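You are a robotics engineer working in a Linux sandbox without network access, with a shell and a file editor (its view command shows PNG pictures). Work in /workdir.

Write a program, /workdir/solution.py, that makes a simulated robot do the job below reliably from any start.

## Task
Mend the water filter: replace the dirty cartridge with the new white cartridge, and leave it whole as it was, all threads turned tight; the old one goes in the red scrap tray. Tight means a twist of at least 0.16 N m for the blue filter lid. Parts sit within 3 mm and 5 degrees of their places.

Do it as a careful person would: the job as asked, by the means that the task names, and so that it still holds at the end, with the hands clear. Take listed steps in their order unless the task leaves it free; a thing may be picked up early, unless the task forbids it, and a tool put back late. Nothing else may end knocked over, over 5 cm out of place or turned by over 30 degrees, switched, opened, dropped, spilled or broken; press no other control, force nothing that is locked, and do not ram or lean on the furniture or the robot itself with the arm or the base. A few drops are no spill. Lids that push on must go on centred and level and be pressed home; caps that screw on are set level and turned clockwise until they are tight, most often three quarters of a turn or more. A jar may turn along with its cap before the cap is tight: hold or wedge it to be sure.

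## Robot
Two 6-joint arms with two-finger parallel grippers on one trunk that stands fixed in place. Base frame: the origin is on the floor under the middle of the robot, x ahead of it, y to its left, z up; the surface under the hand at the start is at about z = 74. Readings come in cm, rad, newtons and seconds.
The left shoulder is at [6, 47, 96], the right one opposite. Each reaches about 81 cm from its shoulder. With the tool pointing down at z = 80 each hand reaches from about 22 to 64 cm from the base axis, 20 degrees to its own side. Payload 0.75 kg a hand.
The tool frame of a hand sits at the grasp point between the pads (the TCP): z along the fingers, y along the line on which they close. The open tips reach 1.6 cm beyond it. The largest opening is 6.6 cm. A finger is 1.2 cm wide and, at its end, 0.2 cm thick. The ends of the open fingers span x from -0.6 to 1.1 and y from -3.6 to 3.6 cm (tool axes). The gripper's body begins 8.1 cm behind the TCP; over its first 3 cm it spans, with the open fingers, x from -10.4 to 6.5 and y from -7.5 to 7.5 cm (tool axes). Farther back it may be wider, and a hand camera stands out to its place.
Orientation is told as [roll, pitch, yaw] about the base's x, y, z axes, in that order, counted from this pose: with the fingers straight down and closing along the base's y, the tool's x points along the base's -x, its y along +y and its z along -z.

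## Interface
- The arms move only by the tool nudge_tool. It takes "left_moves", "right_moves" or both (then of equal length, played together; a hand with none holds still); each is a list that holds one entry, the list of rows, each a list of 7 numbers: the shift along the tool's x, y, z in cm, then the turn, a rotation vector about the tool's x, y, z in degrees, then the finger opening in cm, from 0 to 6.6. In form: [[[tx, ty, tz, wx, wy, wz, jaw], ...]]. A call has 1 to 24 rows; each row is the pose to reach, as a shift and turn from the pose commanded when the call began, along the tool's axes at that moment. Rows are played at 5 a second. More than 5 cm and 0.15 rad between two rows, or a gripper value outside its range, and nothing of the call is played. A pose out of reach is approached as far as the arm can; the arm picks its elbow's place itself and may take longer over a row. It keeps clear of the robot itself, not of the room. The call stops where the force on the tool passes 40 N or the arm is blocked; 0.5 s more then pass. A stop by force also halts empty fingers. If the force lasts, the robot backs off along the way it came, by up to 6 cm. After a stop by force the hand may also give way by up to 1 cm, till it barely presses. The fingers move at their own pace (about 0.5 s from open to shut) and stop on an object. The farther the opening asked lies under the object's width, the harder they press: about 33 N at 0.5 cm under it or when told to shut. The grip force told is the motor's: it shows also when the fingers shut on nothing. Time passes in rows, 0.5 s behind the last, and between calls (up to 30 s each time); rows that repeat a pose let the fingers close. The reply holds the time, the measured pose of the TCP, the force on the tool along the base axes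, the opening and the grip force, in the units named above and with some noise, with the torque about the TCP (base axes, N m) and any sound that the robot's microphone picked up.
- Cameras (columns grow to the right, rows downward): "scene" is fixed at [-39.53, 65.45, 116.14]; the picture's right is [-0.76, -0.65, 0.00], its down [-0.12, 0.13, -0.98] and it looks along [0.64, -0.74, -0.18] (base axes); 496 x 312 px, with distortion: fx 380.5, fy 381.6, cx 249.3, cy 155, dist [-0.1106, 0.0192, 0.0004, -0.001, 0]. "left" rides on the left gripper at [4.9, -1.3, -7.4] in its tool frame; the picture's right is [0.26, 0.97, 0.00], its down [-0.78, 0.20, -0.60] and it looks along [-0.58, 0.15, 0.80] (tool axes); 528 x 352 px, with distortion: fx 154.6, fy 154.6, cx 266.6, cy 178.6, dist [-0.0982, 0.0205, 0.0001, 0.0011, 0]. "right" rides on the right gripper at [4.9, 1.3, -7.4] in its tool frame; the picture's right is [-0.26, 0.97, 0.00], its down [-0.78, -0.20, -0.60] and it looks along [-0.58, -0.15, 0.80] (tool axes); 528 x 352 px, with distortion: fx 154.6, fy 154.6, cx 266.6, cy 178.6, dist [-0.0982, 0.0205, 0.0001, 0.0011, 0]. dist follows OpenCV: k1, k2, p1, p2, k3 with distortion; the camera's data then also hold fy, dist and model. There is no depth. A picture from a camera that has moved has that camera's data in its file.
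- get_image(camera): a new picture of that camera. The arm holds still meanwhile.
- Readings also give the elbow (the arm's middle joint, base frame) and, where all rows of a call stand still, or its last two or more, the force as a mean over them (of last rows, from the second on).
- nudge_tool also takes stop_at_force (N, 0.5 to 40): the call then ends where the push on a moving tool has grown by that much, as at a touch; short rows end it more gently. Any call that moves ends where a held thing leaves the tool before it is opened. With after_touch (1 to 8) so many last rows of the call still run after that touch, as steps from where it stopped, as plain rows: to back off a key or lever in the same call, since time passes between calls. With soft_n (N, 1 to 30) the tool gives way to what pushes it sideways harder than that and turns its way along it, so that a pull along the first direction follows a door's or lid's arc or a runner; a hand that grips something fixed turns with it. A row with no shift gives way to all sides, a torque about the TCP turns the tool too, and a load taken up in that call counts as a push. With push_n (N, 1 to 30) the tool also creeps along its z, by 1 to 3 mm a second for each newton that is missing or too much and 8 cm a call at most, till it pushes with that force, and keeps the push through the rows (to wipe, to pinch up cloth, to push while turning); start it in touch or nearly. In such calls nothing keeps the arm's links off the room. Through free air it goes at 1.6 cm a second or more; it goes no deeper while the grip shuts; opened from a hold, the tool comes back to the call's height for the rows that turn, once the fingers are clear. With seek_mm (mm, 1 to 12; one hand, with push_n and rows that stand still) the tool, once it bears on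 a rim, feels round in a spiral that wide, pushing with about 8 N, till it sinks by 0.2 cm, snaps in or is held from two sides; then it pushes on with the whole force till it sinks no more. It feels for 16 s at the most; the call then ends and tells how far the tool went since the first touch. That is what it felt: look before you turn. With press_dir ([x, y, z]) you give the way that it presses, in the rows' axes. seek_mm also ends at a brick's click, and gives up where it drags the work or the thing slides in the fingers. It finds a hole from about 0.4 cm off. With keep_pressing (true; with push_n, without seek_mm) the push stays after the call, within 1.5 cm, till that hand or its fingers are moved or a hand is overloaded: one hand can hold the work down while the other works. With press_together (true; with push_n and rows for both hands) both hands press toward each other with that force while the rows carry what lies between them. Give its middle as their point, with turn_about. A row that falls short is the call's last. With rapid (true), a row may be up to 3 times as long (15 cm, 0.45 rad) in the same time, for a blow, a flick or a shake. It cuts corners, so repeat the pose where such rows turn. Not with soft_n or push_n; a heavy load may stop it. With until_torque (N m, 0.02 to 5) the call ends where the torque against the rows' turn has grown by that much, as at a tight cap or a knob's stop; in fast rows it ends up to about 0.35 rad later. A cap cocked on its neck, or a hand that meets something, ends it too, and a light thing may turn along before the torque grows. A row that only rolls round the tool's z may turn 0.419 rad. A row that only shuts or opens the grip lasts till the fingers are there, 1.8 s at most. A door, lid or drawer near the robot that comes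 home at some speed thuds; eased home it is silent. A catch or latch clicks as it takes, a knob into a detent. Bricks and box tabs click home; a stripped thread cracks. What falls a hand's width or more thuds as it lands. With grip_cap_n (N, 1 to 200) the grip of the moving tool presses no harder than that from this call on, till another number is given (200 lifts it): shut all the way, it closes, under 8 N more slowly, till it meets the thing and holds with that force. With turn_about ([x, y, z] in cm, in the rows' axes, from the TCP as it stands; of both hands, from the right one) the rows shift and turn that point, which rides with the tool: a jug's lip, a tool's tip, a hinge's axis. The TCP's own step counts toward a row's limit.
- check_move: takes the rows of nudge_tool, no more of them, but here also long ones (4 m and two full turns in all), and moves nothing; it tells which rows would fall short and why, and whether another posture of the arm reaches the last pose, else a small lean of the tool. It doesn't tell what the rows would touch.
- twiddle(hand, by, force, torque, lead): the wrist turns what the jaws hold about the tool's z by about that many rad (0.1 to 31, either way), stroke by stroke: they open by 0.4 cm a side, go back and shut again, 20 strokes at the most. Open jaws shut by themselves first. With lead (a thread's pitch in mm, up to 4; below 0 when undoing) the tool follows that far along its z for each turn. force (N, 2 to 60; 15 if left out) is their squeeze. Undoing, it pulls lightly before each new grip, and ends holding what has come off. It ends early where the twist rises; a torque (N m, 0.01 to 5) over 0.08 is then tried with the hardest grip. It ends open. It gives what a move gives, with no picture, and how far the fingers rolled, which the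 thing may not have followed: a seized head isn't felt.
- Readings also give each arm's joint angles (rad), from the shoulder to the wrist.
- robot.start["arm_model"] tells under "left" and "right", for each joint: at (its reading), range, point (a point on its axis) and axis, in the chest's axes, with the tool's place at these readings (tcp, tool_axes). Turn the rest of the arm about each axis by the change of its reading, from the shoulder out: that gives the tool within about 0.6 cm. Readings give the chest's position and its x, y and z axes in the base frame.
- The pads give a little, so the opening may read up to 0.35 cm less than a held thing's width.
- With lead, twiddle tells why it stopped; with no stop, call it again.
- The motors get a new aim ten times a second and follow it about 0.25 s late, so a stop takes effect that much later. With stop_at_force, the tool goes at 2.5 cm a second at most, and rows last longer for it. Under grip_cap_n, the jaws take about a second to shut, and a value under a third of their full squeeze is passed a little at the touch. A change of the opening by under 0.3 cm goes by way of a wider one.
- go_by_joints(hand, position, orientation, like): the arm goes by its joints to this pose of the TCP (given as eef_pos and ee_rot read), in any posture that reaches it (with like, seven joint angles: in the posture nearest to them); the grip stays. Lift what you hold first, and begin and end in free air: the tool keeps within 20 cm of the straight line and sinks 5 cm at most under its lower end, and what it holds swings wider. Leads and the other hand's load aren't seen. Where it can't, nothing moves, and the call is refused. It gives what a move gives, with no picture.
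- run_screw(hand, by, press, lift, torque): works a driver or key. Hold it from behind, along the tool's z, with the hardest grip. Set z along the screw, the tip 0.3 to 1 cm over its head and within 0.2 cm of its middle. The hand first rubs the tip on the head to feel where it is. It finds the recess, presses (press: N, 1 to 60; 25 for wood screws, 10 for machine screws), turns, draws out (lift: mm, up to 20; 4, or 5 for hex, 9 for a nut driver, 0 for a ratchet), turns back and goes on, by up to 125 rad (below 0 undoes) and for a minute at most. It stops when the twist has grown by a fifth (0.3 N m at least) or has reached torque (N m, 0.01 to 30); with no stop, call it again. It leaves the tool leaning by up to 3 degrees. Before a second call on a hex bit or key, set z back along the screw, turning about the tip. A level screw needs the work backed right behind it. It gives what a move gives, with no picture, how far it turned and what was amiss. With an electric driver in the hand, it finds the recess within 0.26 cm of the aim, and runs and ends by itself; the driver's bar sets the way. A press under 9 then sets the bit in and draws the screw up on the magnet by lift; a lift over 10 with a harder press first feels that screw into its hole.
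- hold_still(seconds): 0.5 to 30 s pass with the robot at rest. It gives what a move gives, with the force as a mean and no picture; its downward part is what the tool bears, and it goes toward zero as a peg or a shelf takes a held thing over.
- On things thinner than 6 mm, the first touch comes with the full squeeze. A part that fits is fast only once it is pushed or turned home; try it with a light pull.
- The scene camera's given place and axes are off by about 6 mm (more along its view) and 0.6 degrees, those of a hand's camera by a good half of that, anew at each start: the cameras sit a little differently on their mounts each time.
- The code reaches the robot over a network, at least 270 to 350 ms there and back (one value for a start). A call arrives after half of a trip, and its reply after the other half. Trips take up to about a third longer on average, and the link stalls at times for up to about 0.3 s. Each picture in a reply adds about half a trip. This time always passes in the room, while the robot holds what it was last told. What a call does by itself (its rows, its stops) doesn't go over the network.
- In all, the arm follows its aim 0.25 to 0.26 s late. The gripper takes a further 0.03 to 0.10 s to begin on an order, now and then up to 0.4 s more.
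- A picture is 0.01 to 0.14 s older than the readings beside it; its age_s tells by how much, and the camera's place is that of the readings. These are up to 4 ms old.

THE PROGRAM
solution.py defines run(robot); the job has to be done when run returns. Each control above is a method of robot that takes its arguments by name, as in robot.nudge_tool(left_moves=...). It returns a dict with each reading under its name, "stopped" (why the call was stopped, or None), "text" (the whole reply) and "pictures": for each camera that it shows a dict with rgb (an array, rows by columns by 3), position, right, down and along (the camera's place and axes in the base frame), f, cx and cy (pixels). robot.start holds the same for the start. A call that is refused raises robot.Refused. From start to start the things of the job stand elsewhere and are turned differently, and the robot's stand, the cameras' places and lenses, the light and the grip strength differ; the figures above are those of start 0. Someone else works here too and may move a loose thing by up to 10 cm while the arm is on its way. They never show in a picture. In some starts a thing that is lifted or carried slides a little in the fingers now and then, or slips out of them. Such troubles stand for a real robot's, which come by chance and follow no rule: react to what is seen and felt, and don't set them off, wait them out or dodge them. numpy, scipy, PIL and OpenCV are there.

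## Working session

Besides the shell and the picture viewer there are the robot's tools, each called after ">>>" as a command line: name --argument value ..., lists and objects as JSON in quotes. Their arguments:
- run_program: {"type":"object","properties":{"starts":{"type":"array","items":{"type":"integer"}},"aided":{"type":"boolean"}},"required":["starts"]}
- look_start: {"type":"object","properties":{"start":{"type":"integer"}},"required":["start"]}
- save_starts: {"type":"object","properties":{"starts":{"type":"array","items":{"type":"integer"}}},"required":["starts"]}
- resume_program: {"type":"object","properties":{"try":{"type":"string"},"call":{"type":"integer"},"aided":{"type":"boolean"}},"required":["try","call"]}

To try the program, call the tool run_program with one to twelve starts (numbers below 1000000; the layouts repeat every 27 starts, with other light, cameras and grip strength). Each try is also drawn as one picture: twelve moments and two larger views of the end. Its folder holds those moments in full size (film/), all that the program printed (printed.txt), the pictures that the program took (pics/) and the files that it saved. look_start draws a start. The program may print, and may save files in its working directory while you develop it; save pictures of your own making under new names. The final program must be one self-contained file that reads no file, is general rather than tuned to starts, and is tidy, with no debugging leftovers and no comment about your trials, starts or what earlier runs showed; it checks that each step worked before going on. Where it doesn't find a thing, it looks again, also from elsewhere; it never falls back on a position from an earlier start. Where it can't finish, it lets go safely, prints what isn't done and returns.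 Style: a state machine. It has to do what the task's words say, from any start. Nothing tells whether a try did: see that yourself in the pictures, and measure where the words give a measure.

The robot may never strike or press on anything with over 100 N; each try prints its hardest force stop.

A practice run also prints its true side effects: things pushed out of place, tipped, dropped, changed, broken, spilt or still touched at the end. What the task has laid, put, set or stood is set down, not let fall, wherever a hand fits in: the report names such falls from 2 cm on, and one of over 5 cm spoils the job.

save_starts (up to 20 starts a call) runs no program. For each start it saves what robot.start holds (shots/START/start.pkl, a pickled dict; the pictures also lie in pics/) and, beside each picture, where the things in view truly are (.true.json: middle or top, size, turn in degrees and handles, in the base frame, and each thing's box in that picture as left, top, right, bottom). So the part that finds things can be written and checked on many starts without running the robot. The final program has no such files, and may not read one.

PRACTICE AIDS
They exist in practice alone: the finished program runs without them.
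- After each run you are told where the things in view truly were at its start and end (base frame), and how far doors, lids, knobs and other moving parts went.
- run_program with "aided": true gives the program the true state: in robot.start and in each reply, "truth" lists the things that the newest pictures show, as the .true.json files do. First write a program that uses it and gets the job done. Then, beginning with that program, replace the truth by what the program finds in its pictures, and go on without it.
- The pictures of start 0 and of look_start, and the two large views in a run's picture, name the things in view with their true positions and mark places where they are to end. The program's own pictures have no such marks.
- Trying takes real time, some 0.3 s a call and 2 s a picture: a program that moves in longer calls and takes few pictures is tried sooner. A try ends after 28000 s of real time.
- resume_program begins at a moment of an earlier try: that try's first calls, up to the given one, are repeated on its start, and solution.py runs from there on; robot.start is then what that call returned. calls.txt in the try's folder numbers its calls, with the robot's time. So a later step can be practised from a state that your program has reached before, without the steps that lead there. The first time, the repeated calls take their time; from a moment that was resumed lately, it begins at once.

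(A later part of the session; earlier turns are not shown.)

View /workdir/view/end045.png

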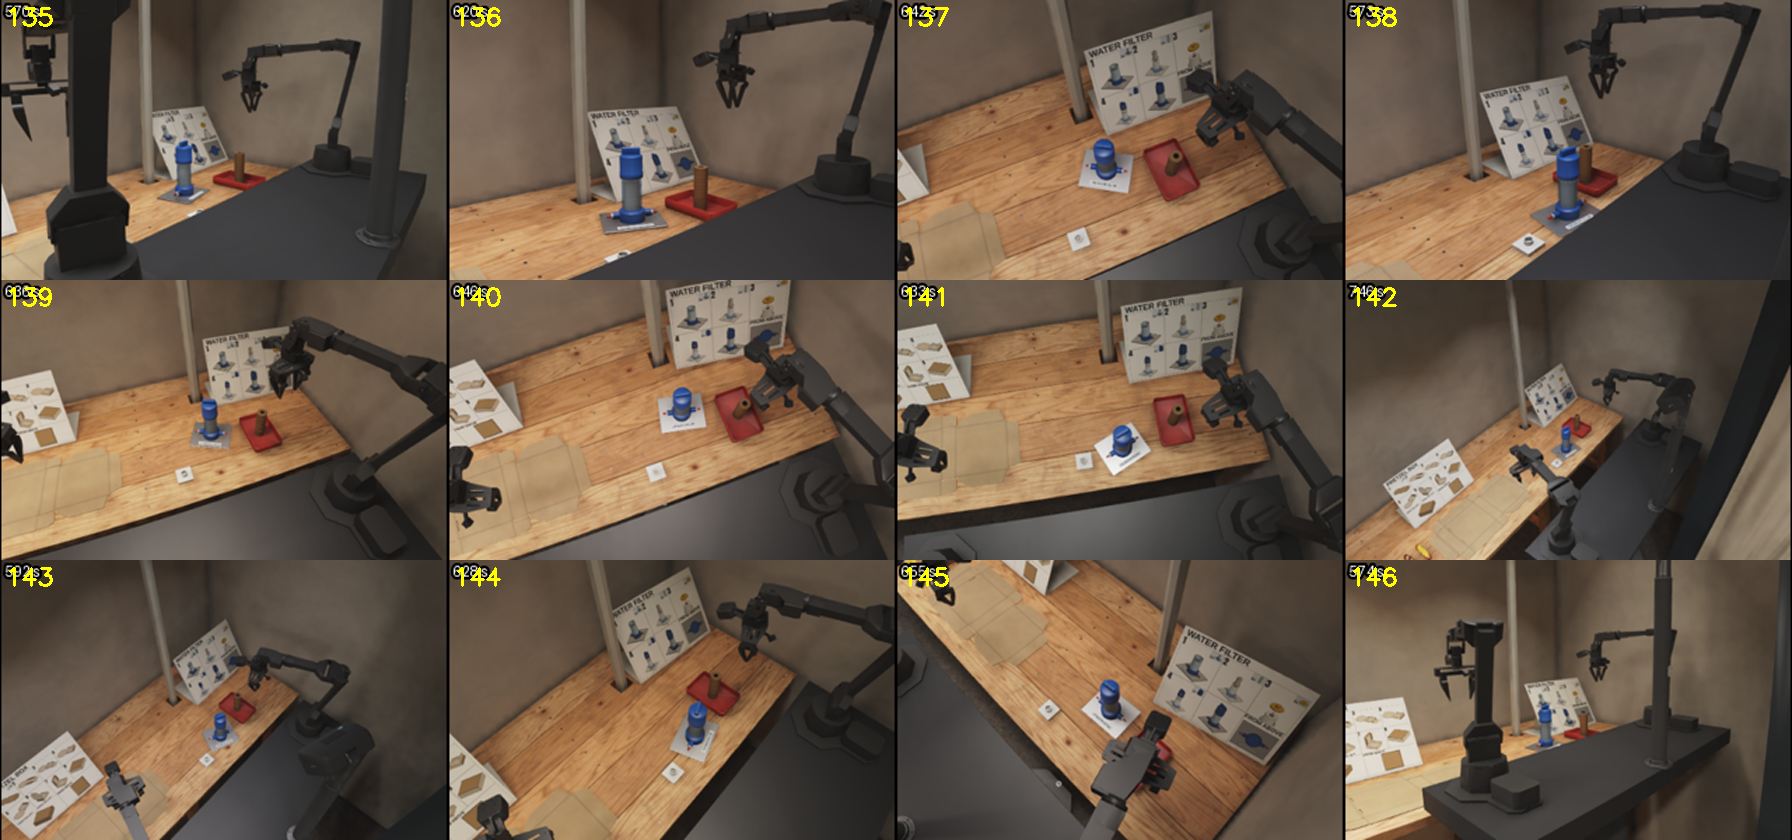

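View /workdir/view/cap045.png

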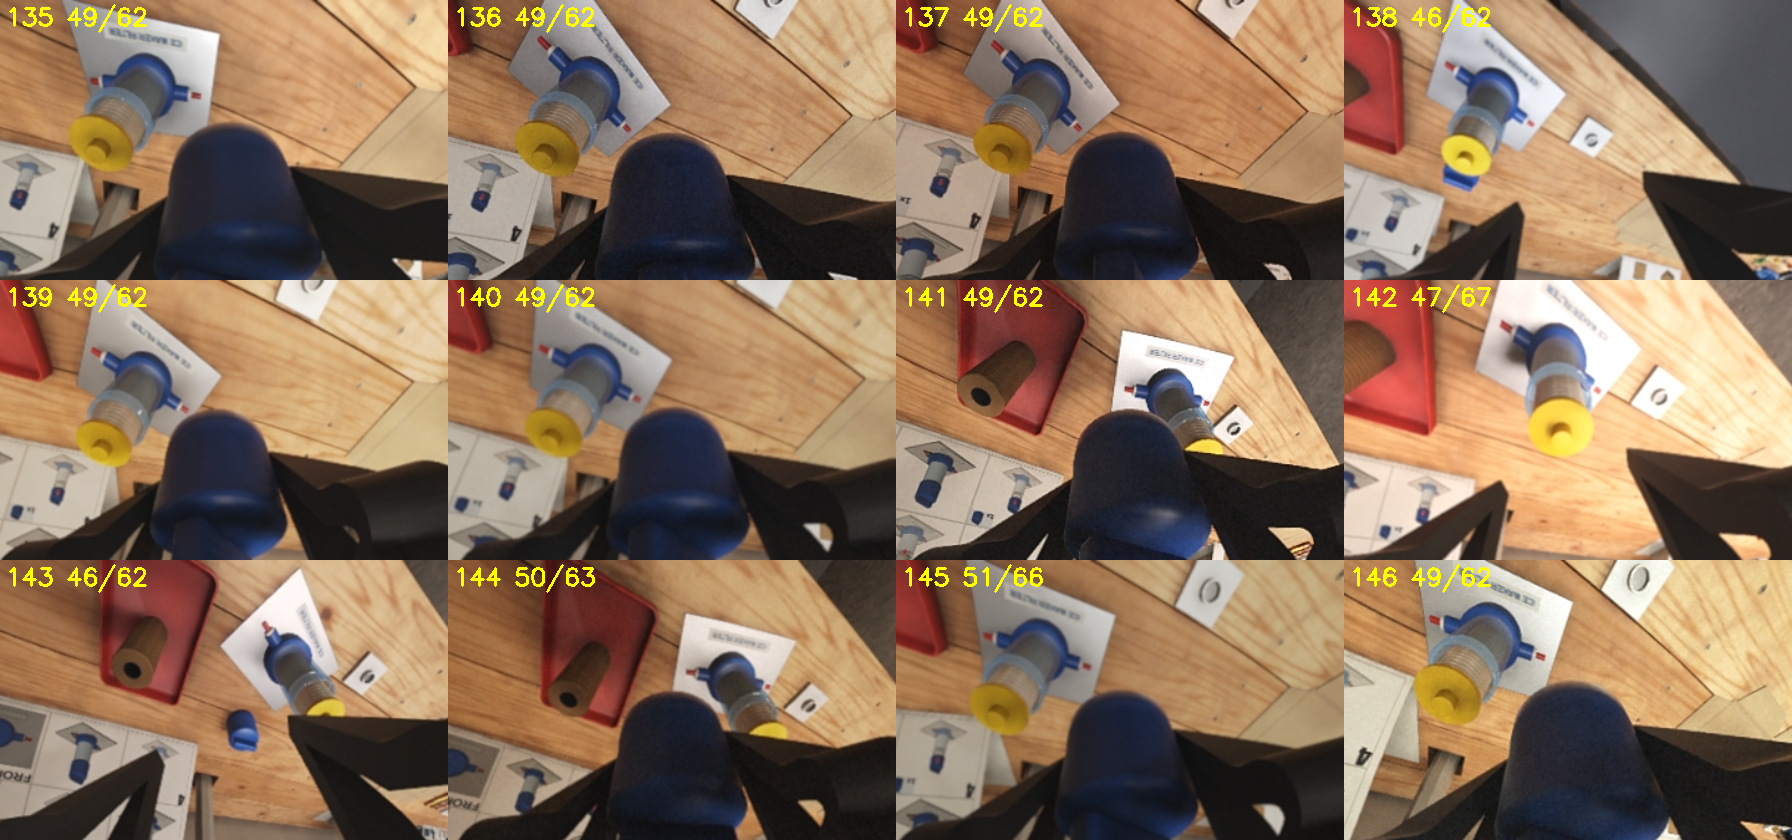

